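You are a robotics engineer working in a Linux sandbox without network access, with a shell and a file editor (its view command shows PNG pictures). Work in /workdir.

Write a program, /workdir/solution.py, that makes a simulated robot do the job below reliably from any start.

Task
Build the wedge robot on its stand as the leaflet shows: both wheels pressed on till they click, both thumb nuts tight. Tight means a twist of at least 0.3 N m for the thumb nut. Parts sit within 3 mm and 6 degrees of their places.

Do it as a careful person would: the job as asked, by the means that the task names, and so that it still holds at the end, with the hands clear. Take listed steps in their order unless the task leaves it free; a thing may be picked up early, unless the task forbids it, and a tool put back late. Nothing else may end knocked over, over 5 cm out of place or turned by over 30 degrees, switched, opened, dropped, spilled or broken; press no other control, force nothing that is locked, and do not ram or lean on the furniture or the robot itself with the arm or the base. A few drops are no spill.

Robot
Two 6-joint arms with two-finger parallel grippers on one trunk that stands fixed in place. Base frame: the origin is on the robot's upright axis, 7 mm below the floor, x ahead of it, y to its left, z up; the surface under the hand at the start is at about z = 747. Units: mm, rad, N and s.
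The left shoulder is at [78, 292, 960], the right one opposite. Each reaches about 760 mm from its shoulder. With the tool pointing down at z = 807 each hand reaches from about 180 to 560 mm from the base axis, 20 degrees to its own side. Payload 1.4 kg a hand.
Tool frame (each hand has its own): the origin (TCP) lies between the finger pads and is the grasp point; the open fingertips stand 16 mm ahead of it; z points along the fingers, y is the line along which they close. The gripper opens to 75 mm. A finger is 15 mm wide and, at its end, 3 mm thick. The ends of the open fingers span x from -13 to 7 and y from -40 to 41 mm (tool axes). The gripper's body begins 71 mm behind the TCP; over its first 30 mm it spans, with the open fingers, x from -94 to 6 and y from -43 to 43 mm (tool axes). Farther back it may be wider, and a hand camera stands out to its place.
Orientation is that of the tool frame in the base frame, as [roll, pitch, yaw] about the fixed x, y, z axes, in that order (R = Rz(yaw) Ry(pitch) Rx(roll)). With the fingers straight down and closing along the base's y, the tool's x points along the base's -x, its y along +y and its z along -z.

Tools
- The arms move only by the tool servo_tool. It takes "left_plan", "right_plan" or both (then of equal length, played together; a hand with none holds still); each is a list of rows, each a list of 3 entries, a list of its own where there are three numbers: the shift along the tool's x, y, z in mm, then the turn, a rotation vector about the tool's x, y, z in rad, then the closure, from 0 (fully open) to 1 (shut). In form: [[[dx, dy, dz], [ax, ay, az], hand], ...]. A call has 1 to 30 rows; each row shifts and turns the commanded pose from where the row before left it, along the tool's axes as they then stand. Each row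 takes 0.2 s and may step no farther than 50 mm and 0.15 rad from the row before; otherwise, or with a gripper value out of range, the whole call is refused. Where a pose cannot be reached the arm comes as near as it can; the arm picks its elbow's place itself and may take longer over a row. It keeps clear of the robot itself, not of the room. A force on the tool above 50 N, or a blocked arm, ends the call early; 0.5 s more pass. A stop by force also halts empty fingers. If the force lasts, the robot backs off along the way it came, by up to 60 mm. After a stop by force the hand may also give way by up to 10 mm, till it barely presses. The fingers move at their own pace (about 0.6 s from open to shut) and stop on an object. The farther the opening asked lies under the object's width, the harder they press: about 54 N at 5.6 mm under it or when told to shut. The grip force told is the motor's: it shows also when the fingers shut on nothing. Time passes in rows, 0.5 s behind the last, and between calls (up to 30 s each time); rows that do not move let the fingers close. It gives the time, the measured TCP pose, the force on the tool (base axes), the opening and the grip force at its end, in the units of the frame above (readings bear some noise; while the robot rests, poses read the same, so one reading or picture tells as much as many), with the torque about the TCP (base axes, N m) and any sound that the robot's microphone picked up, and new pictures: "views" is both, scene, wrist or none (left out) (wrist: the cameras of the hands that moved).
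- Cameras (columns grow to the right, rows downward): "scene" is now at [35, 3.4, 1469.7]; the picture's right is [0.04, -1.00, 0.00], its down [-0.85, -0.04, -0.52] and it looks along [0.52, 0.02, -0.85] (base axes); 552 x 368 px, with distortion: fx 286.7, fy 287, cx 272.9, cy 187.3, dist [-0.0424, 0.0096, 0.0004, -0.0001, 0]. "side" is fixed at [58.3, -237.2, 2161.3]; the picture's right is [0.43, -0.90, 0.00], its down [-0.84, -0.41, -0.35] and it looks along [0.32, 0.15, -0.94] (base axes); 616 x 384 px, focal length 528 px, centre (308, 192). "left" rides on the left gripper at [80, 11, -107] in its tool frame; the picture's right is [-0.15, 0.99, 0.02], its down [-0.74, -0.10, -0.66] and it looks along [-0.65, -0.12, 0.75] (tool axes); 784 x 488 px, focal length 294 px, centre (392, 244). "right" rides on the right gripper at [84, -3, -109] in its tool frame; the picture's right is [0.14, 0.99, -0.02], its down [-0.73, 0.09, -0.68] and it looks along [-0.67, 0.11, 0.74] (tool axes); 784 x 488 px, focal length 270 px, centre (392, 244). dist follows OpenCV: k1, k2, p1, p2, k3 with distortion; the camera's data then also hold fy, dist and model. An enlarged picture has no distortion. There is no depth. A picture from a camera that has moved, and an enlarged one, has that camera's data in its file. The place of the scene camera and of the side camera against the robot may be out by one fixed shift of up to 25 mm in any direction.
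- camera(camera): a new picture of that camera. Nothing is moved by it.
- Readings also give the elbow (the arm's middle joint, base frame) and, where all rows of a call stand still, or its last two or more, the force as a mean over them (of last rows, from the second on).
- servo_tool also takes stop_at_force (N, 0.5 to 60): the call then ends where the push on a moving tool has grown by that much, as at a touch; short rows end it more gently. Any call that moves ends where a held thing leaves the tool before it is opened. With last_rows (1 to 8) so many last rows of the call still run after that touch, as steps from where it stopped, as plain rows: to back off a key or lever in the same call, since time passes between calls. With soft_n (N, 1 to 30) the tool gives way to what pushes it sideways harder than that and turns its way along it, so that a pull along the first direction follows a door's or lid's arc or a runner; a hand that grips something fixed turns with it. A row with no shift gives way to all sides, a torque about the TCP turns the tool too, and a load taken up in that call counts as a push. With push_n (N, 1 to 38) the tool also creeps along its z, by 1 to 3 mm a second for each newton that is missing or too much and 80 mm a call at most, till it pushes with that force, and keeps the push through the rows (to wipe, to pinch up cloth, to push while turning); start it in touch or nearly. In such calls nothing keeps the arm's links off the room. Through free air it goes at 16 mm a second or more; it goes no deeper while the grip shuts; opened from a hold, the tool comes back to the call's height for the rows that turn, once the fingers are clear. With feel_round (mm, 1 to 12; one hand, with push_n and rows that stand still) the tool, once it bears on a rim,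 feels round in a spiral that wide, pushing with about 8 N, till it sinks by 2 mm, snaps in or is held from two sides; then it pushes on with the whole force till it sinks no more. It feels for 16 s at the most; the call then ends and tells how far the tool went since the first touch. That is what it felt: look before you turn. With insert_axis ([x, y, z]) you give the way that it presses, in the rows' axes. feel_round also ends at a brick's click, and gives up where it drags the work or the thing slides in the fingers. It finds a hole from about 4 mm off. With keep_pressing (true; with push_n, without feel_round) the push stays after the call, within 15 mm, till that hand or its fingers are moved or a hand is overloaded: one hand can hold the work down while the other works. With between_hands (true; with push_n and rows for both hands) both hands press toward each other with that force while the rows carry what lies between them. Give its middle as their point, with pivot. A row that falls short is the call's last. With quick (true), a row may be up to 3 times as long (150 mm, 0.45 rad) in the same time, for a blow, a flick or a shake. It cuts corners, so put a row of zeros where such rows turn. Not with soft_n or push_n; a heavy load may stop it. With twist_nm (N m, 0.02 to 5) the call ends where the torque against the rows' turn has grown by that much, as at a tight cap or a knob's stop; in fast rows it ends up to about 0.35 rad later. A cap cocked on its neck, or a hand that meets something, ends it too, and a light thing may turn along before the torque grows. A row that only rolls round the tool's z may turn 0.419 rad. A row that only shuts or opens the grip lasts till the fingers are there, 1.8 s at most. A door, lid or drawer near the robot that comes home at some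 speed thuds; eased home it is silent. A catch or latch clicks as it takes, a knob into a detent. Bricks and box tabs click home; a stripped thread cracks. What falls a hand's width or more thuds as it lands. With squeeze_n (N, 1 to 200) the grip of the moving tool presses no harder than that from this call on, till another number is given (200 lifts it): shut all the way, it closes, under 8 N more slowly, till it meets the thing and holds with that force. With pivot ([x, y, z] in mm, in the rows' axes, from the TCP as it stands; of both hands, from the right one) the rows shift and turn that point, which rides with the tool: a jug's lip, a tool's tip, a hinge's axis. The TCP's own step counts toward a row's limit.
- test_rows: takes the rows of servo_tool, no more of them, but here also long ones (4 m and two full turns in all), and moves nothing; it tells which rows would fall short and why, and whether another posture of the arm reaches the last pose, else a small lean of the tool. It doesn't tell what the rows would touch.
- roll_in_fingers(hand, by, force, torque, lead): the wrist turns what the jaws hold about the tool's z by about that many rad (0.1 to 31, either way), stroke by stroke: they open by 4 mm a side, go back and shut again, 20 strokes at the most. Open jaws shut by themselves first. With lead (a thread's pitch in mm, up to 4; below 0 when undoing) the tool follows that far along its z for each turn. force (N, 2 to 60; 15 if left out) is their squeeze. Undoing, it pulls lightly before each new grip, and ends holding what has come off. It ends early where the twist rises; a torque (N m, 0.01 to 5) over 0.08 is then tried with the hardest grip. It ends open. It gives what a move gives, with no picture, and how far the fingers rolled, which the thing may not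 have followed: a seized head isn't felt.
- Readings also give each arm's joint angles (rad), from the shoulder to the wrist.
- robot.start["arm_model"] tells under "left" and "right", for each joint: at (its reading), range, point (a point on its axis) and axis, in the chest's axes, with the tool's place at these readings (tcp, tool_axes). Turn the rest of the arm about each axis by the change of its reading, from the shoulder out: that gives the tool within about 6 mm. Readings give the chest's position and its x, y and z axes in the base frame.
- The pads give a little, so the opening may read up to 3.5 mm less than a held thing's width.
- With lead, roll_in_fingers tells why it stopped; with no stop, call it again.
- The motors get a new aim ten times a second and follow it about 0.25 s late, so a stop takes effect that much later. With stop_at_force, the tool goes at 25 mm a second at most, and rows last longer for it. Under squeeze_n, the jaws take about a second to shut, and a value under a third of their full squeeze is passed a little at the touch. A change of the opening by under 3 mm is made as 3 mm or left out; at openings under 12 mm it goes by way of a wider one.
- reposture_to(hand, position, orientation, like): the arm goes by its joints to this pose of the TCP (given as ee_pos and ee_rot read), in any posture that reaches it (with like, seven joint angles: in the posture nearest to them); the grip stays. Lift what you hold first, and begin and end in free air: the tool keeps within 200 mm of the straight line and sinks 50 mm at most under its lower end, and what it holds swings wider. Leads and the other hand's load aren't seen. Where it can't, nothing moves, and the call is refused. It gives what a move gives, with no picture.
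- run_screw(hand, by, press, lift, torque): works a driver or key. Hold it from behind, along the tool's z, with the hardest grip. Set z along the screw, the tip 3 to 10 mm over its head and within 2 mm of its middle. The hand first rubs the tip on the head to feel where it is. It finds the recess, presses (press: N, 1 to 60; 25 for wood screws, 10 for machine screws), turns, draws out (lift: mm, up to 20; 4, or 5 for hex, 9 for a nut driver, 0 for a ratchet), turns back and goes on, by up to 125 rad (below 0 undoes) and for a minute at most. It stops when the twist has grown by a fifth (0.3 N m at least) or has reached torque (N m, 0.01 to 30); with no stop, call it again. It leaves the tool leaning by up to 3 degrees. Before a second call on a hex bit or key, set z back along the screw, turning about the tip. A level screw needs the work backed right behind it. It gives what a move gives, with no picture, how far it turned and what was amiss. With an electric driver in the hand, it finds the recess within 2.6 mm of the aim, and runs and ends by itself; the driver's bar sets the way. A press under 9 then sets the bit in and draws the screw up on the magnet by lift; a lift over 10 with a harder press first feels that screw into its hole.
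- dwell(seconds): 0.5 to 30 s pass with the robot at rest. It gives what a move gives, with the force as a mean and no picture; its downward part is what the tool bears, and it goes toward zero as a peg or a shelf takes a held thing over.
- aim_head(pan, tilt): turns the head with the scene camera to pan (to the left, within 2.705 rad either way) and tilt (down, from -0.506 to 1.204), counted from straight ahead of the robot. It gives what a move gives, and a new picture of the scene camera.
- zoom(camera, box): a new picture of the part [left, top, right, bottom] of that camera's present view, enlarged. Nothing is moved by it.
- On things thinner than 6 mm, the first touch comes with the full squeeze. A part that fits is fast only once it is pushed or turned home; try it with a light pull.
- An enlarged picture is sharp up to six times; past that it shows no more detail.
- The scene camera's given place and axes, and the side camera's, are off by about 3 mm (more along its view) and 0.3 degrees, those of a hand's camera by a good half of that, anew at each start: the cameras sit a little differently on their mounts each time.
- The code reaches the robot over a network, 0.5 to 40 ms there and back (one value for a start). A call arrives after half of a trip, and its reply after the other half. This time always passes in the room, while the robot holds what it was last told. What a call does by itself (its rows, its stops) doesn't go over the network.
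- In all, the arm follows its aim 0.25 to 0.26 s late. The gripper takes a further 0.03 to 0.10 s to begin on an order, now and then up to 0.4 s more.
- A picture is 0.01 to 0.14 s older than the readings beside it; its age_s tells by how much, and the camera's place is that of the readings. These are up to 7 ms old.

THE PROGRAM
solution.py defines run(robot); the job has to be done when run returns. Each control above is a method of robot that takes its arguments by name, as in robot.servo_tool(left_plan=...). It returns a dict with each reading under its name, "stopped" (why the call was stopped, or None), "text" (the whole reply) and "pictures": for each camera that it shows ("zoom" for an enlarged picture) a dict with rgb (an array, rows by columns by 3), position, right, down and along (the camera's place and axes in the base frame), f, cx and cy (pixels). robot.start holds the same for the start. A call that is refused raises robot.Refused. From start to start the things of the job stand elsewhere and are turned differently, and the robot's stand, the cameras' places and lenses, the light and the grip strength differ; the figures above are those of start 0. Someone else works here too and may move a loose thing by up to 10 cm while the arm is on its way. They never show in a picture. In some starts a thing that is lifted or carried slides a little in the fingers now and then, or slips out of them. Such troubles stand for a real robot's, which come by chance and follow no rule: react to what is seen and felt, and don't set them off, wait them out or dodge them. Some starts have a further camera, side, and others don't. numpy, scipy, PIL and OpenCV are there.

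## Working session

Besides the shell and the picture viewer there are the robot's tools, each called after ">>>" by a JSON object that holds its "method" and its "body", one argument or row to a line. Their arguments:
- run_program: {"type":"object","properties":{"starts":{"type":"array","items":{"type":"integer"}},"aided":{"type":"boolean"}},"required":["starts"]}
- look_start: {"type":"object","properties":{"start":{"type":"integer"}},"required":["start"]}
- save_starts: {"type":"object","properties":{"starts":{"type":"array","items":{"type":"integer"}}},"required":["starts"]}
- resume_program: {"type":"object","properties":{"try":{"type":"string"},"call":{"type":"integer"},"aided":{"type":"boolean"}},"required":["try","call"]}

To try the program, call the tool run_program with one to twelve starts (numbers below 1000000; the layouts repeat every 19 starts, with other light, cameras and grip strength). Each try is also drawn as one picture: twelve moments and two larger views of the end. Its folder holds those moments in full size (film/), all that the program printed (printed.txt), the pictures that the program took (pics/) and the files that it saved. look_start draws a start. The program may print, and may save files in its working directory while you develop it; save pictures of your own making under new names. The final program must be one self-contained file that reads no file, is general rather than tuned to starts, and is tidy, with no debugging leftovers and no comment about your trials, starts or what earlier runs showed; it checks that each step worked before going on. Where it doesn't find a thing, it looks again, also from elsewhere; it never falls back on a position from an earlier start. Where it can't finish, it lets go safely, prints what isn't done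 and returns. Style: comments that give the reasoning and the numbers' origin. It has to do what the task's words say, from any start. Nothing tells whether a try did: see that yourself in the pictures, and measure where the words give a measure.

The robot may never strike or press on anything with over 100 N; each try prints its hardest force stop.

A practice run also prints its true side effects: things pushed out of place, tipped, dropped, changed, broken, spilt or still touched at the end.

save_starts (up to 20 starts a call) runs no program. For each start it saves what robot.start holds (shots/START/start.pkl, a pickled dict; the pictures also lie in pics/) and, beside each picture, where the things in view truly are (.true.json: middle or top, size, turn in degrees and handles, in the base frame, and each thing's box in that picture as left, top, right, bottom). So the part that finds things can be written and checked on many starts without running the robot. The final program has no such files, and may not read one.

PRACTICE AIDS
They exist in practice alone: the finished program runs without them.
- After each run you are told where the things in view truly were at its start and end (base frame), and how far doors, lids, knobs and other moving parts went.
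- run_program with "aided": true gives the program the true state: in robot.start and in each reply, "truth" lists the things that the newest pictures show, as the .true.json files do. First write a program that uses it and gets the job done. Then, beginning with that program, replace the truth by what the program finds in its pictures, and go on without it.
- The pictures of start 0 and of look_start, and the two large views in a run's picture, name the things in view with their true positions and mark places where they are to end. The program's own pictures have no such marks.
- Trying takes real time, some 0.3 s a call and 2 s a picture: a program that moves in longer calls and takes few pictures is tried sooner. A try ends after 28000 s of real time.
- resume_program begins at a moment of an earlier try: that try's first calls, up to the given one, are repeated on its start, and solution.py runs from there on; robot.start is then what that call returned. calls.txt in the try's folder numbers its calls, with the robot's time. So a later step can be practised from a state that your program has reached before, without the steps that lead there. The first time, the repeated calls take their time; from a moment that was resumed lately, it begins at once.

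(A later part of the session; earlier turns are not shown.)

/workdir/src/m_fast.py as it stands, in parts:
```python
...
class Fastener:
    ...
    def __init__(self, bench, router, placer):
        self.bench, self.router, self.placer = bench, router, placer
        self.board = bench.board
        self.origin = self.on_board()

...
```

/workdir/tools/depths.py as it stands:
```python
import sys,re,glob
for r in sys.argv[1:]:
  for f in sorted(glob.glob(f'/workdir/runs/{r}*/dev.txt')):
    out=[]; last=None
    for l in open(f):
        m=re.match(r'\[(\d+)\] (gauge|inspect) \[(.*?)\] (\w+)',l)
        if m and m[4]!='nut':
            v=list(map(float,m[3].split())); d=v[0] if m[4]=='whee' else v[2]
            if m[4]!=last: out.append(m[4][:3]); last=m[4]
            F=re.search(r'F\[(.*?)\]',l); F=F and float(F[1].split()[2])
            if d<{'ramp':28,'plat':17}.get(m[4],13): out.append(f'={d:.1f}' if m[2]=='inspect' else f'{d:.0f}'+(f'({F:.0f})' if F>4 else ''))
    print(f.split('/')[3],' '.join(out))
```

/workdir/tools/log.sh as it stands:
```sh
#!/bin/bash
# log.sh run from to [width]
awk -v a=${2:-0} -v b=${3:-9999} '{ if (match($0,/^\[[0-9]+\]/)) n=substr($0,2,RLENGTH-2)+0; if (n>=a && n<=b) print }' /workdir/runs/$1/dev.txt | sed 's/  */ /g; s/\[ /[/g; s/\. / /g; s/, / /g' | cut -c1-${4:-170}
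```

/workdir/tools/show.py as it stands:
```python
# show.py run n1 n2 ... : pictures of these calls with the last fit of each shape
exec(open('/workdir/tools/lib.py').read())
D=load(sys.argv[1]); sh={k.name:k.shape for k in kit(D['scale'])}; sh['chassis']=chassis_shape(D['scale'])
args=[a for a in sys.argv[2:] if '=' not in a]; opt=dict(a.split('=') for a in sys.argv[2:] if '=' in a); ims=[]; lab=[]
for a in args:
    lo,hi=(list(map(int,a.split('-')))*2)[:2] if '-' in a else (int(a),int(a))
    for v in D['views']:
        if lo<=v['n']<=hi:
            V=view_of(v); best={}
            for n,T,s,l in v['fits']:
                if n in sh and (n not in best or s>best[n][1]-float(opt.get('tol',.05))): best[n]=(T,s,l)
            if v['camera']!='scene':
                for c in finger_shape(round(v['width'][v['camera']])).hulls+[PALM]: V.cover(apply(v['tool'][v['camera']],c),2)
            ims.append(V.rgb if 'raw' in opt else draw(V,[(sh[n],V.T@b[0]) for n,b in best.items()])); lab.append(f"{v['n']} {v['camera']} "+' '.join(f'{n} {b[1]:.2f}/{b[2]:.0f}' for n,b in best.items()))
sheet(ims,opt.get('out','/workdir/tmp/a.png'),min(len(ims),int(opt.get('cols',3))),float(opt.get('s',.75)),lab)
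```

>>> {"method": "run_program", "body": {
  "starts": [1,3,5,6,7,8,9,10],
  "aided": true
}}

```text
start 1: the program ran to its end; ended at 578 s after 257 calls; force stops 0; side effects: none; picture: runs/025_start1/film.png
truly, at the start (base frame, mm): gear motor middle [414.0, 37.0, 755.0], turned -166.0 degrees; gear motor middle [355.0, -273.0, 755.0], turned -8.0 degrees; battery pack middle [431.0, 104.0, 755.0], turned 137.0 degrees; radio receiver middle [181.0, -423.0, 754.0], turned -110.0 degrees; front ramp middle [528.0, 55.0, 760.0], turned 83.0 degrees; top plate middle [421.0, -405.0, 755.0], turned 20.0 degrees; robot wheel middle [341.0, 56.0, 767.0], turned 92.0 degrees; robot wheel middle [258.0, -281.0, 767.0], turned 49.0 degrees; thumb nut middle [267.0, -387.0, 752.0], turned 150.0 degrees; thumb nut middle [384.0, 243.0, 752.0], turned 62.0 degrees; robot chassis middle [401.0, -124.0, 784.0], turned -105.0 degrees; wedge work board middle [392.0, -121.0, 753.0], turned -105.0 degrees; wedge robot leaflet middle [687.0, -307.0, 869.0], turned -115.0 degrees
truly, at the end (base frame, mm): gear motor middle [445.0, -84.0, 778.0], turned -11.0 degrees; gear motor middle [420.0, -180.0, 778.0], turned 161.0 degrees; battery pack middle [431.0, 104.0, 755.0], turned 137.0 degrees; radio receiver middle [181.0, -423.0, 754.0], turned -110.0 degrees; front ramp middle [528.0, 55.0, 760.0], turned 83.0 degrees; top plate middle [421.0, -405.0, 755.0], turned 20.0 degrees; robot wheel middle [451.0, -59.0, 778.0], turned -15.0 degrees; robot wheel middle [414.0, -205.0, 778.0], turned -14.0 degrees; thumb nut middle [267.0, -387.0, 752.0], turned 150.0 degrees; thumb nut middle [384.0, 243.0, 752.0], turned 62.0 degrees
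no hand gets a view of it
no hand gets a view of it
no hand gets a view of it
no hand gets a view of it
no hand gets a view of it
no hand gets a view of it
no hand gets a view of it
Not done: receiver, battery, ramp, plate, nut, nut.

start 3: the program ran to its end; ended at 1374 s after 656 calls; force stops 0; side effects: none; picture: runs/025_start3/film.png
truly, at the start (base frame, mm): gear motor middle [333.0, -10.0, 751.0], turned 90.0 degrees; gear motor middle [311.0, -312.0, 751.0], turned 100.0 degrees; battery pack middle [376.0, 203.0, 750.0], turned -74.0 degrees; radio receiver middle [333.0, 107.0, 749.0], turned 85.0 degrees; front ramp middle [440.0, -1.0, 756.0], turned 119.0 degrees; top plate middle [368.0, -452.0, 750.0], turned -86.0 degrees; robot wheel middle [266.0, 36.0, 763.0], turned -110.0 degrees; robot wheel middle [244.0, -350.0, 763.0], turned -85.0 degrees; thumb nut middle [220.0, -237.0, 747.0], turned 161.0 degrees; thumb nut middle [268.0, -287.0, 747.0], turned 2.0 degrees; robot chassis middle [354.0, -162.0, 780.0], turned -94.0 degrees; wedge work board middle [344.0, -161.0, 749.0], turned -94.0 degrees; wedge robot leaflet middle [678.0, -99.0, 864.0], turned -104.0 degrees
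truly, at the end (base frame, mm): gear motor middle [390.0, -115.0, 774.0], turned -7.0 degrees; gear motor middle [381.0, -215.0, 774.0], turned 85.0 degrees; battery pack middle [340.0, -139.0, 774.0], turned -96.0 degrees; radio receiver middle [334.0, -198.0, 772.0], turned 84.0 degrees; front ramp middle [268.0, -153.0, 771.0], turned -96.0 degrees; top plate middle [353.0, -161.0, 796.0], turned 85.0 degrees; robot wheel middle [393.0, -88.0, 774.0], turned -6.0 degrees; robot wheel middle [378.0, -242.0, 774.0], turned 2.0 degrees; thumb nut middle [413.0, -168.0, 797.0], turned 147.0 degrees; thumb nut middle [293.0, -156.0, 797.0], turned 168.0 degrees; robot chassis middle [353.0, -162.0, 780.0], turned -95.0 degrees
The wedge robot is built.

start 5: the program ran to its end; ended at 1506 s after 724 calls; force stops 0; side effects: none; picture: runs/025_start5/film.png
truly, at the start (base frame, mm): gear motor middle [380.0, 129.0, 763.0], turned -14.0 degrees; gear motor middle [309.0, -121.0, 763.0], turned 108.0 degrees; battery pack middle [261.0, 269.0, 763.0], turned 111.0 degrees; radio receiver middle [231.0, 113.0, 762.0], turned -89.0 degrees; front ramp middle [498.0, 330.0, 768.0], turned 153.0 degrees; top plate middle [430.0, -307.0, 763.0], turned 57.0 degrees; robot wheel middle [279.0, 211.0, 776.0], turned -14.0 degrees; robot wheel middle [232.0, -173.0, 776.0], turned 173.0 degrees; thumb nut middle [273.0, -133.0, 760.0], turned 81.0 degrees; thumb nut middle [312.0, -387.0, 751.0], turned 95.0 degrees; robot chassis middle [356.0, 7.0, 793.0], turned -97.0 degrees; wedge work board middle [347.0, 8.0, 761.0], turned -97.0 degrees; wedge robot leaflet middle [660.0, 62.0, 877.0], turned -89.0 degrees
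truly, at the end (base frame, mm): gear motor middle [395.0, 52.0, 787.0], turned -5.0 degrees; gear motor middle [379.0, -48.0, 787.0], turned 103.0 degrees; battery pack middle [343.0, 30.0, 786.0], turned 81.0 degrees; radio receiver middle [333.0, -29.0, 785.0], turned -99.0 degrees; front ramp middle [270.0, 20.0, 784.0], turned -99.0 degrees; top plate middle [356.0, 7.0, 809.0], turned 82.0 degrees; robot wheel middle [399.0, 79.0, 787.0], turned -9.0 degrees; robot wheel middle [375.0, -75.0, 787.0], turned 171.0 degrees; thumb nut middle [294.0, 16.0, 810.0], turned 45.0 degrees; thumb nut middle [415.0, -2.0, 810.0], turned 65.0 degrees
The wedge robot is built.

start 6: the program ran to its end; ended at 2683 s after 1301 calls; force stops 0; side effects: the hand isn't clear of wedge lid; picture: runs/025_start6/film.png
truly, at the start (base frame, mm): gear motor middle [462.0, 126.0, 768.0], turned -93.0 degrees; gear motor middle [467.0, -124.0, 768.0], turned 28.0 degrees; battery pack middle [455.0, 318.0, 768.0], turned 23.0 degrees; radio receiver middle [372.0, 44.0, 767.0], turned 61.0 degrees; front ramp middle [581.0, 283.0, 773.0], turned -36.0 degrees; top plate middle [605.0, -300.0, 768.0], turned -18.0 degrees; robot wheel middle [367.0, 199.0, 780.0], turned 78.0 degrees; robot wheel middle [396.0, -196.0, 780.0], turned -101.0 degrees; thumb nut middle [383.0, -147.0, 765.0], turned -116.0 degrees; thumb nut middle [362.0, -295.0, 765.0], turned 29.0 degrees; robot chassis middle [478.0, -1.0, 797.0], turned -85.0 degrees; wedge work board middle [469.0, -2.0, 766.0], turned -85.0 degrees
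truly, at the end (base frame, mm): gear motor middle [507.0, 49.0, 791.0], turned 6.0 degrees; gear motor middle [512.0, -49.0, 791.0], turned -169.0 degrees; battery pack middle [461.0, 19.0, 790.0], turned -87.0 degrees; radio receiver middle [464.0, -39.0, 789.0], turned -87.0 degrees; front ramp middle [394.0, -5.0, 788.0], turned -87.0 degrees; top plate middle [477.0, -1.0, 813.0], turned 93.0 degrees; robot wheel middle [506.0, 75.0, 791.0], turned 3.0 degrees; robot wheel middle [513.0, -75.0, 791.0], turned 3.0 degrees; thumb nut middle [418.0, -4.0, 814.0], turned -89.0 degrees; thumb nut middle [536.0, 2.0, 814.0], turned 135.0 degrees; robot chassis middle [477.0, -1.0, 797.0], turned -87.0 degrees; wedge work board middle [470.0, -1.0, 766.0], turned -85.0 degrees; wedge robot leaflet middle [812.0, 20.0, 882.0], turned -88.0 degrees
the plate does not sit in its place
the chassis does not come back to its place
the chassis does not come back to its place
the chassis does not come back to its place
the chassis does not come back to its place
the chassis does not come back to its place
the chassis does not come back to its place
CRASH 234, in _logged
    if len(LOG)>LIMIT[0] or time.time()-T_START>LIMIT[1]: say('HALT'); raise Halt()
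                                                                       ^^^^^^^^^^^^
<run_path>.Halt

start 7: the program ran to its end; ended at 1522 s after 763 calls; force stops 0; side effects: none; picture: runs/025_start7/film.png
truly, at the start (base frame, mm): gear motor middle [357.0, 122.0, 766.0], turned -136.0 degrees; gear motor middle [331.0, -194.0, 766.0], turned -161.0 degrees; battery pack middle [230.0, 143.0, 766.0], turned 77.0 degrees; radio receiver middle [295.0, 276.0, 765.0], turned -19.0 degrees; front ramp middle [481.0, 167.0, 771.0], turned -109.0 degrees; top plate middle [402.0, -376.0, 766.0], turned -92.0 degrees; robot wheel middle [288.0, 131.0, 778.0], turned 77.0 degrees; robot wheel middle [232.0, -234.0, 778.0], turned -102.0 degrees; thumb nut middle [211.0, -307.0, 763.0], turned 46.0 degrees; thumb nut middle [233.0, -54.0, 763.0], turned -40.0 degrees; robot chassis middle [357.0, -39.0, 794.0], turned -97.0 degrees; wedge work board middle [347.0, -38.0, 764.0], turned -97.0 degrees; wedge robot leaflet middle [688.0, 12.0, 880.0], turned -102.0 degrees
truly, at the end (base frame, mm): gear motor middle [393.0, 4.0, 788.0], turned -16.0 degrees; gear motor middle [379.0, -92.0, 788.0], turned 176.0 degrees; battery pack middle [343.0, -17.0, 788.0], turned 82.0 degrees; radio receiver middle [335.0, -74.0, 787.0], turned -98.0 degrees; front ramp middle [273.0, -28.0, 786.0], turned -98.0 degrees; top plate middle [356.0, -39.0, 810.0], turned 82.0 degrees; robot wheel middle [396.0, 30.0, 788.0], turned -8.0 degrees; robot wheel middle [375.0, -118.0, 788.0], turned -8.0 degrees; thumb nut middle [413.0, -47.0, 811.0], turned 160.0 degrees; thumb nut middle [297.0, -31.0, 811.0], turned -164.0 degrees
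the left arm was stopped: stopped in row 6 (left hand): the held thing left the tool; the 
the left arm was stopped: stopped in row 8 (left hand): the held thing left the tool; the 
the left arm was stopped: stopped in row 5 (left hand): the held thing left the tool; the 
The wedge robot is built.

start 8: the program ran to its end; ended at 1520 s after 734 calls; force stops 0; side effects: none; picture: runs/025_start8/film.png
truly, at the start (base frame, mm): gear motor middle [359.0, 44.0, 757.0], turned 24.0 degrees; gear motor middle [315.0, -196.0, 757.0], turned -116.0 degrees; battery pack middle [228.0, -10.0, 756.0], turned 127.0 degrees; radio receiver middle [397.0, 177.0, 755.0], turned 165.0 degrees; front ramp middle [506.0, 10.0, 761.0], turned -94.0 degrees; top plate middle [454.0, -254.0, 756.0], turned -16.0 degrees; robot wheel middle [290.0, 100.0, 768.0], turned 86.0 degrees; robot wheel middle [245.0, -247.0, 768.0], turned 173.0 degrees; thumb nut middle [250.0, -319.0, 753.0], turned 132.0 degrees; thumb nut middle [187.0, -370.0, 753.0], turned 3.0 degrees; robot chassis middle [363.0, -73.0, 785.0], turned -97.0 degrees; wedge work board middle [354.0, -72.0, 755.0], turned -97.0 degrees; wedge robot leaflet middle [693.0, -88.0, 871.0], turned -86.0 degrees
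truly, at the end (base frame, mm): gear motor middle [400.0, -28.0, 779.0], turned -86.0 degrees; gear motor middle [388.0, -125.0, 779.0], turned 179.0 degrees; battery pack middle [351.0, -50.0, 779.0], turned 83.0 degrees; radio receiver middle [343.0, -107.0, 778.0], turned 82.0 degrees; front ramp middle [281.0, -61.0, 776.0], turned -98.0 degrees; top plate middle [363.0, -72.0, 801.0], turned 82.0 degrees; robot wheel middle [404.0, -3.0, 779.0], turned 172.0 degrees; robot wheel middle [385.0, -151.0, 779.0], turned -6.0 degrees; thumb nut middle [304.0, -65.0, 802.0], turned -113.0 degrees; thumb nut middle [421.0, -81.0, 802.0], turned 35.0 degrees
the motor stays short of its place
The wedge robot is built.

start 9: the program ran to its end; ended at 1984 s after 1020 calls; force stops 0; side effects: none; picture: runs/025_start9/film.png
truly, at the start (base frame, mm): gear motor middle [397.0, 171.0, 755.0], turned 172.0 degrees; gear motor middle [495.0, -101.0, 755.0], turned -89.0 degrees; battery pack middle [270.0, 273.0, 754.0], turned -177.0 degrees; radio receiver middle [407.0, 321.0, 753.0], turned -166.0 degrees; front ramp middle [489.0, 243.0, 760.0], turned -78.0 degrees; top plate middle [600.0, -307.0, 754.0], turned -68.0 degrees; robot wheel middle [319.0, 184.0, 767.0], turned 130.0 degrees; robot wheel middle [398.0, -175.0, 767.0], turned -153.0 degrees; thumb nut middle [304.0, -71.0, 746.0], turned 53.0 degrees; thumb nut middle [364.0, -147.0, 751.0], turned 115.0 degrees; robot chassis middle [465.0, 20.0, 784.0], turned -76.0 degrees; wedge work board middle [456.0, 17.0, 753.0], turned -76.0 degrees
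truly, at the end (base frame, mm): gear motor middle [509.0, -23.0, 778.0], turned 21.0 degrees; gear motor middle [486.0, 76.0, 778.0], turned -166.0 degrees; battery pack middle [445.0, 37.0, 778.0], turned -78.0 degrees; radio receiver middle [458.0, -22.0, 777.0], turned 103.0 degrees; front ramp middle [380.0, 1.0, 775.0], turned -77.0 degrees; top plate middle [464.0, 20.0, 801.0], turned -77.0 degrees; robot wheel middle [514.0, -50.0, 778.0], turned -168.0 degrees; robot wheel middle [480.0, 103.0, 778.0], turned -167.0 degrees; thumb nut middle [405.0, 6.0, 802.0], turned -29.0 degrees; thumb nut middle [525.0, 33.0, 802.0], turned 37.0 degrees
the right arm was stopped: stopped in row 14 (right hand): the held thing left the tool; t
the chassis does not come back to its place
the chassis does not come back to its place
The wedge robot is built.

start 10: the program ran to its end; ended at 624 s after 262 calls; force stops 0; side effects: none; picture: runs/025_start10/film.png
truly, at the start (base frame, mm): gear motor middle [417.0, 190.0, 769.0], turned -13.0 degrees; gear motor middle [399.0, -130.0, 769.0], turned -63.0 degrees; battery pack middle [309.0, 161.0, 768.0], turned -47.0 degrees; radio receiver middle [234.0, 51.0, 764.0], turned 171.0 degrees; front ramp middle [512.0, 286.0, 774.0], turned 68.0 degrees; top plate middle [445.0, -301.0, 768.0], turned 66.0 degrees; robot wheel middle [327.0, 212.0, 781.0], turned -81.0 degrees; robot wheel middle [297.0, -160.0, 781.0], turned 120.0 degrees; thumb nut middle [244.0, -357.0, 757.0], turned -160.0 degrees; thumb nut middle [289.0, -32.0, 765.0], turned -118.0 degrees; robot chassis middle [413.0, 28.0, 798.0], turned -94.0 degrees; wedge work board middle [403.0, 28.0, 767.0], turned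 -94.0 degrees
truly, at the end (base frame, mm): gear motor middle [442.0, 80.0, 792.0], turned 8.0 degrees; gear motor middle [439.0, -20.0, 801.0], turned -72.0 degrees; battery pack middle [309.0, 162.0, 768.0], turned -47.0 degrees; radio receiver middle [233.0, 51.0, 763.0], turned 175.0 degrees; front ramp middle [512.0, 286.0, 774.0], turned 68.0 degrees; top plate middle [445.0, -301.0, 768.0], turned 66.0 degrees; robot wheel middle [443.0, 107.0, 792.0], turned -2.0 degrees; robot wheel middle [436.0, -49.0, 782.0], turned 6.0 degrees; thumb nut middle [244.0, -357.0, 757.0], turned -160.0 degrees; thumb nut middle [289.0, -32.0, 765.0], turned -118.0 degrees
the left arm was stopped: stopped in row 22 (left hand): the held thing left the tool; the
the wheel does not sit in its place
the wheel is not where it was left
the wheel is not where it was left
the wheel is not where it was left
the wheel is not where it was left
the wheel is not where it was left
Not done: wheel, receiver, battery, ramp, plate, nut, nut.
```

```bash
cd /workdir; for s in 3 5 6 7 8 9; do echo "== $s"; grep on_board runs/025_start$s/dev.txt | head -8 | sed 's/  */ /g; s/\[ /[/g; s/\. / /g; s/, / /g; s/on_board//; s/ chassis\[[^]]*\] y[-0-9]* t[0-9]//' | awk '{print $1,$2,$3,$7,"B",$9,$10,$15,$16,$17,$18,$19,$20,$21,$24,$25,$26}'; done; python3 tools/depths.py 025
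```

```text
== 3
[40] [0.3 9.4 0.1] B [352.9 -156.8 chas 0.84/2593 chas 0.87/1825 plate[368 -452 750]   
[638] [0.2 -2.4 -1.8] B [353.1 -156.1 chas 0.77/1942 chas 0.89/1830 plate[342 -160 796]   
[656] [0.3 8.6 -1.3] B [353.2 -156.1 chas 0.79/1937 chas 0.89/1834 plate[353 -161 796]   
== 5
[40] [-0.5 9.6 0.2] B [346.7 16.6 chas 0.84/2476 chas 0.71/1817 plate[430 -307 763]   
[687] [-0.1 -3.9 -1.5] B [347.1 17.8 chas 0.84/1830 chas 0.86/1812 plate[343 9 809]   
[707] [0.3 8.4 -1 B board [347.2 -95.7] chas 0.85/1826 chas 0.87/1816 plate[356 7 t0  
[724] [0.4 8.4 -1.2] B [347.2 18 chas 0.85/1826 chas 0.86/1815 plate[356 7 809]   
== 6
[40] [-0.2 9.3 0 B board [464.7 -84.9] chas 0.85/2479 chas 0.67/2921 plate[605 -300 t0  
[823] [-0.7 -10.2 -1.7] B [465 0.8 chas 0.82/1689 chas 0.76/2921 plate[459 -1 813]   
[847] [-0.1 7.8 -1.3] B [465 0.9 chas 0.84/1693 chas 0.75/2921 plate[477 0 813]   
[866] [-0 7.8 -1.6] B [464.9 0.9 chas 0.84/1685 chas 0.76/2921 plate[477 0 813]   
[884] [0 7.6 -1.7] B [464.9 0.8 chas 0.83/1685 chas 0.76/2921 plate[477 -1 813]   
[906] [0 7.8 -1.6] B [464.9 0.8 chas 0.82/1685 chas 0.76/2921 plate[477 -1 813]   
[923] [0 7.5 -1.7] B [465 0.8 chas 0.83/1685 chas 0.75/2921 plate[477 -1 813]   
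[943] [0 7.4 -1.7] B [465 0.8 chas 0.84/1685 chas 0.76/2921 plate[477 -1 813]   
== 7
[40] [0.1 9.3 0.1] B [344.2 -28.3 chas 0.84/2428 chas 0.70/1731 plate[402 -376 766]   
[745] [1.1 5.9 -1.6] B [344.3 -28.2 chas 0.88/1632 chas 0.90/1734 plate[353 -39 810]   
[763] [1 8.3 -1.1] B [344.3 -28.1 chas 0.88/1631 chas 0.90/1742 plate[356 -39 810]   
== 8
[40] [0 9.3 0.1] B [352.4 -69.9 chas 0.85/2484 chas 0.78/1863 plate[454 -254 756]   
[715] [0 -9 -2 B board [352.6 -96 ] chas 0.87/1719 chas 0.87/1870 plate[345 y81 t0 
[734] [0.3 9.1 -1.2] B [352.6 -68.9 ] chas 0.88/1710 chas 0.87/1870 plate[363 -72 t0  
== 9
[40] [0.2 9.6 -0 B board [447.6 -75.3] chas 0.81/2544 chas 0.70/2701 plate[600 -307 t0  
[798] [0.3 -0.9 -1.9] B [447 20.1 chas 0.83/1910 chas 0.75/2698 plate[454 18 801]   
[823] [0.4 8.1 -1.7] B [447.1 20.1 chas 0.82/1898 chas 0.74/2698 plate[463 20 801]   
[841] [0.4 8 -1.7] B [447.1 19.9 chas 0.82/1898 chas 0.74/2697 plate[463 20 801]   
[860] [0.5 7.9 -1.8] B [447.1 20 chas 0.83/1902 chas 0.74/2697 plate[463 20 801]   
[882] [0.5 7.7 -1.8] B [447.1 19.9 chas 0.85/1902 chas 0.74/2697 plate[463 20 801]   
[903] [0.4 8 -1.8] B [447.1 19.9 chas 0.85/1902 chas 0.74/2697 plate[463 20 801]   
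[923] [0.4 8 -1.8] B [447.2 19.8 chas 0.84/1902 chas 0.75/2697 plate[463 20 801]   
025_start1 mot 2 1(9) =0.5 3 -0(9) =-0.8 whe 2 1 =0.6 =1.1 =-0.3 3 0 =0.8 =0.8 =0.2
025_start10 mot -0 -2(8) =-1.1 3 -1(8) =-1.0 whe 3 1 =0.5 =0.7 =-0.0 11 11 10 8 8 8 6 =9.1 7 -2
025_start3 mot 2 -2(6) =-2.3 5 1(7) =-0.3 whe 2 1 =1.6 =1.5 =-0.1 6 2 =3.2 =2.0 =-0.0 rec 10 2 -0(11) =-0.2 bat 9 7 12 2 -0(10) =1.0 ram 21 0 =-0.0 pla 8 -1 =-0.4 =-0.5
025_start5 mot 4 3(9) 1(10) =0.7 3 3(9) 0(10) =0.9 =0.6 =0.6 whe 4 1 =1.8 =2.0 =-0.2 2 3 =4.6 =2.0 =-0.2 rec 0 -0(11) =-0.4 bat 11 4 -0(12) =0.3 ram 27 27 17 -0 =0.0 pla 17 14 6 0 =0.8 =-0.1 =-0.0
025_start6 mot -1 -1(7) =-0.5 3 -1(8) =-1.0 whe 11 11 11 1 2 =1.8 =1.3 =-0.1 2 2 =2.2 =1.0 =-0.1 rec 10 6 11 -1 -2(8) =-1.0 bat 12 -0 -1(12) =0.7 ram 28 15 -0 =-0.0 pla 14 4 -1 13 4 -0 =0.0 =0.0 =-0.0 =-0.0 =0.0 =0.0 =0.0 =0.0 =0.0 =0.0 =0.0 =0.0 =0.0 =0.0 =0.0 =0.0 =0.0 =0.0 =0.0 =0.0 =0.0 =0.0 =0.0 =0.0 =0.0 =0.0
025_start7 mot 2 -2(8) =-1.0 1 -2(9) =-1.3 whe 1 1 =1.5 =0.9 =-0.5 4 0 =0.5 =0.9 =-0.0 rec -0 -1(10) =-0.1 bat 7 4 10 2 0(8) =1.1 ram 26 16 0 =0.1 pla 16 6 -1 =-0.4 =0.3
025_start8 mot 3 2(9) =1.9 =2.3 =2.2 =0.5 3 -1(9) =-0.8 whe 2 2 =2.9 =1.6 =-0.3 4 1 =0.7 =1.5 =0.8 rec 10 2 2(11) =0.5 bat 11 2 -0(10) =0.3 ram 18 -0 =0.2 pla 15 7 0 =-0.1 =-0.4
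025_start9 mot 2 -1(6) =-0.5 4 0(7) =0.1 whe 2 1 =2.0 =1.5 =0.4 3 1 =0.8 =0.9 =0.2 rec 10 0 0(10) =0.2 bat 1 0(10) =0.9 ram 26 19 1 =-0.0 pla 16 5 0 =0.7 =-0.1 =-0.0 =-0.0 =-0.0 =-0.0 =-0.0 =-0.0 =-0.0 =-0.0 =-0.0 =-0.0
```

```bash
cd /workdir && tools/log.sh 025_start10 150 250 150 | grep -v TEXT| sed 's/; the comm.*//'; python3 tools/show.py 025_start10 178-225 cols=4 s=.5
```

```text
[152] identify wheel 1.00/225 [423 -75 772.]
[152] add wheel@[408 -68 790.]
[152] next_move wheel@[408 -68 790.] right cost 3.1 w 47 open 69 lean -0 last False to [362 -160 783.]
[156] check True wheel@[405 -65 782.] faced True whee 1.00/217
[160] take True width 46.4
[166] set_down 
[166] next_move wheel@[362 -158 782.] left cost 4.0 w 47 open 69 lean -0 last True to [431 -49 794.]
[170] check True wheel@[367 -165 789.] faced True whee 0.95/229
[176] take True width 45.8
[178] gauge [29.5 -0.6 -0.5 -0.3 0.4 -2.5] whee 0.95/219 chas 0.81/822 F[-1 -0 -0.] wheel[435 -81 792] y-5 t90 chassis[407 29 798] y-93 t0
[180] gauge [16.8 2.2 -0.2 -0.2 0.1 0.2] whee 0.93/204 chas 0.80/998 F[0 -0 -0.] wheel[438 -68 793] y-4 t91 chassis[407 29 798] y-93 t0
[183] gauge [10.9 -0.9 -2.2 0.4 -0.3 -0.2] whee 0.96/111 chas 0.83/1040 F[1 -4 0.] wheel[436 -62 790] y-5 t91 chassis[407 29 798] y-93 t0
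[186] gauge [13.4 -1.5 -2.9 -0.4 0.2 -0 ] whee 0.81/185 chas 0.81/986 F[-1 1 -0.] wheel[435 -65 789] y-4 t91 chassis[407 29 798] y-93 t0
[189] gauge [10.7 0.1 2.7 0.4 -0.7 -0.3] whee 0.97/136 chas 0.81/1062 F[-0 -2 -2.] wheel[437 -61 795] y-5 t92 chassis[407 29 798] y-92 t0
[192] gauge [13.7 2.3 2.5 0.2 0.1 0.3] whee 0.91/204 chas 0.80/987 F[-1 2 -0.] wheel[439 -64 796] y-3 t91 chassis[407 29 798] y-92 t0
[195] gauge [10.2 -0.6 -1.7 0.3 -0.1 -0.5] whee 0.96/109 chas 0.77/1048 F[1 -5 -0.] wheel[437 -61 791] y-5 t91 chassis[407 29 798] y-92 t0
[198] gauge [13 -1.1 -3.6 -0.7 -0 0.3] whee 0.76/184 chas 0.77/1000 F[-1 1 -0.] wheel[437 -64 789] y-3 t91 chassis[407 29 798] y-92 t0
[201] gauge [7.7 2 5.8 0.5 -0 -0 ] whee 0.92/128 chas 0.72/1109 F[-0 -4 0.] wheel[438 -59 798] y-3 t90 chassis[407 29 798] y-92 t0
[203] gauge [7.9 2.1 4.6 0.6 -1.6 -0.4] whee 0.89/142 chas 0.73/1139 F[-1 -3 0.] wheel[438 -59 797] y-6 t92 chassis[407 29 798] y-92 t0
[205] gauge [7.6 2.8 4.6 0.7 -1.5 -0.4] whee 0.87/149 chas 0.75/1154 F[0 -4 0.] wheel[439 -58 797] y-5 t92 chassis[407 29 798] y-92 t0
[207] gauge [6.1 3.3 6.4 0.6 -1.2 -0.2] whee 0.83/145 chas 0.73/1166 F[-1 -2 1.] wheel[439 -57 799] y-5 t91 chassis[408 29 798] y-92 t0
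[211] inspect [9.1 -0 -9 14.3 0.8 -0.9] whee 0.69/129 chas 0.52/1208 wheel[439 -58 781] y-3 t90 chassis[408 29 798] y-92 t0
[211] PRINT the wheel does not sit in its place
[214] next_move wheel@[430 -53 788.] left cost 4.5 w 47 open 69 lean -0 last True to [430 -44 797.]
[216] identify wheel 0.73/136 [430 -53 788.]
[216] check True wheel@[430 -53 788.] faced True whee 0.73/136
[221] take True width 45.8
[223] gauge [25.8 4.6 7 0.7 -0.5 0.2] whee 0.96/217 chas 0.76/840 F[0 0 1.] wheel[439 -76 800] y-4 t91 chassis[408 29 798] y-92 t0
[225] gauge [17.4 0.9 -0 -0.1 0.1 -0.2] whee 0.91/202 chas 0.76/995 F[-0 1 -0.] wheel[438 -68 793] y-3 t91 chassis[408 29 798] y-92 t0
[228] gauge [7 0.9 0.8 0.3 -0.6 0.5] whee 0.86/109 chas 0.75/1130 F[-0 -0 -0.] wheel[438 -58 793] y-3 t91 chassis[408 29 798] y-92 t0
[230] gauge [-1.8 -0.7 1.2 -0 -0.2 -0.2] whee 0.84/70 chas 0.74/1216 F[-2 -1 -1.] wheel[437 -48 794] y-2 t90 chassis[407 29 798] y-92 t0
[234] PRINT the wheel is not where it was left
[242] PRINT the wheel is not where it was left
[247] PRINT the wheel is not where it was left
```

View /workdir/tmp/a.png

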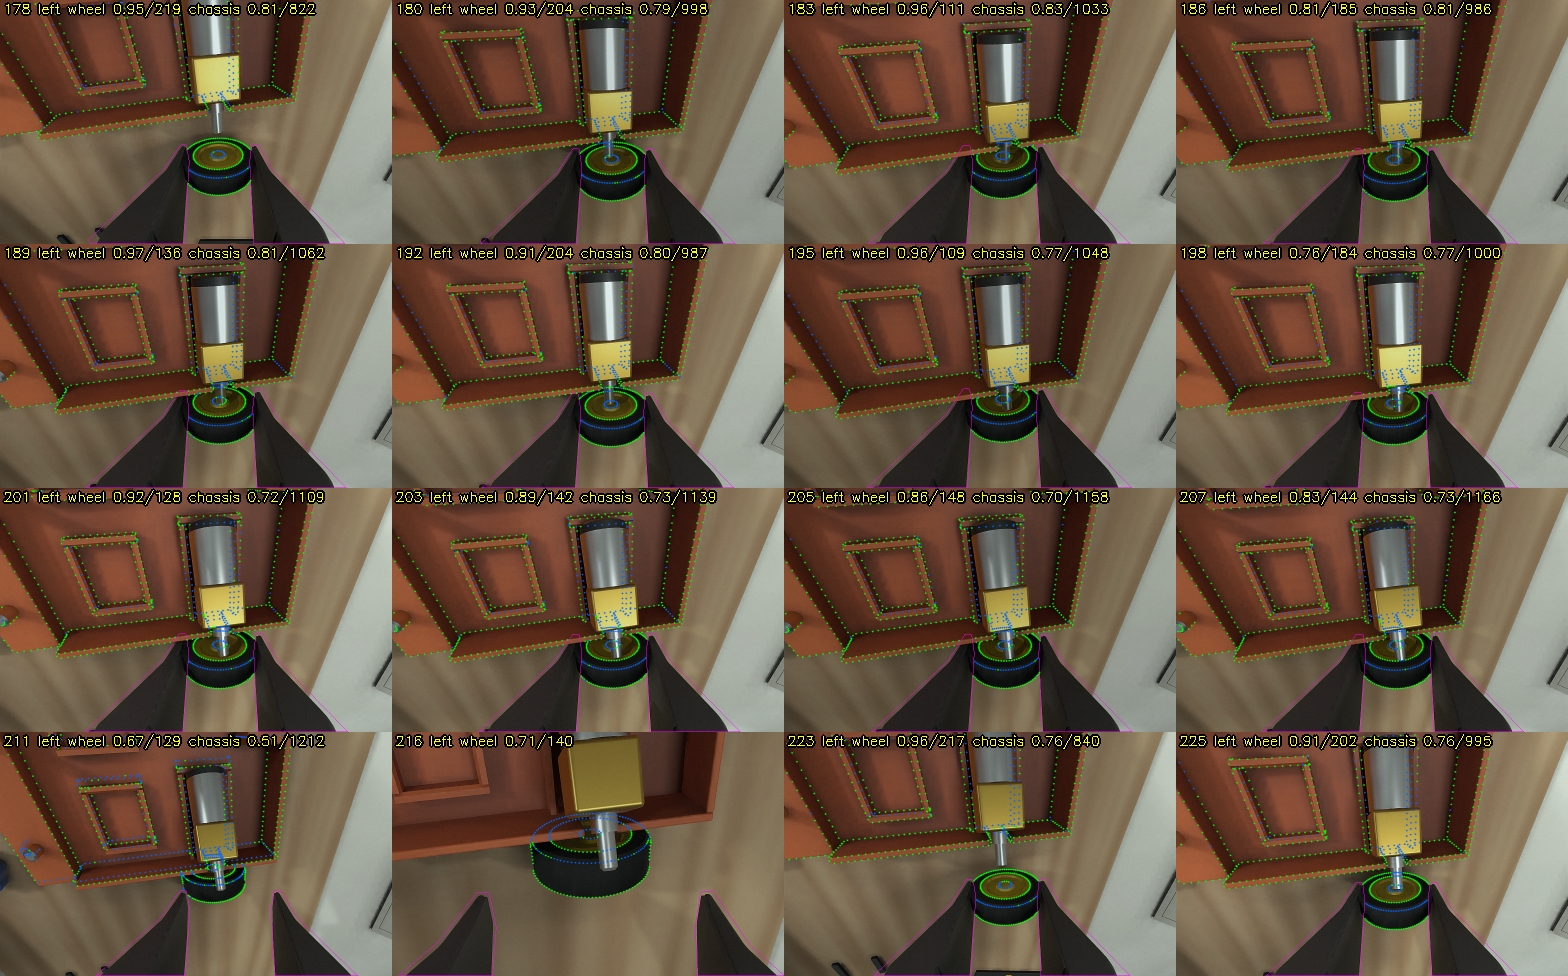

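```bash
cd /workdir && ls src dev tools && wc -l src/* && cat tools/build.sh
```

```text
dev:
base0.py
full.py
hands0.py
hands1.py
harness.py
models.py
trace.py
x1.py
x2.py
x3.py
x4.py
x5.py
x6.py
x7.py
x8.py
x9.py
xt.py

src:
a_geom.py
b_shape.py
c_parts.py
d_view.py
e_arm.py
f_cal.py
g_kit.py
h_bench.py
i_find.py
j_route.py
k_hands.py
l_build.py
m_fast.py
n_job.py

tools:
asm.py
build.sh
calls.py
depths.py
drift.py
lib.py
log.sh
logv.py
lst.py
mont.py
show.py
sub.py
   107 src/a_geom.py
   160 src/b_shape.py
   129 src/c_parts.py
   246 src/d_view.py
   265 src/e_arm.py
   143 src/f_cal.py
   118 src/g_kit.py
   165 src/h_bench.py
   199 src/i_find.py
    98 src/j_route.py
   144 src/k_hands.py
   141 src/l_build.py
   198 src/m_fast.py
   107 src/n_job.py
  2220 total
#!/bin/bash
# build.sh [experiment files...]
cd /workdir; cat src/*.py > solution.py
if [ $# -gt 0 ]; then cat dev/harness.py "$@" >> solution.py; fi
python3 -m py_compile solution.py
```

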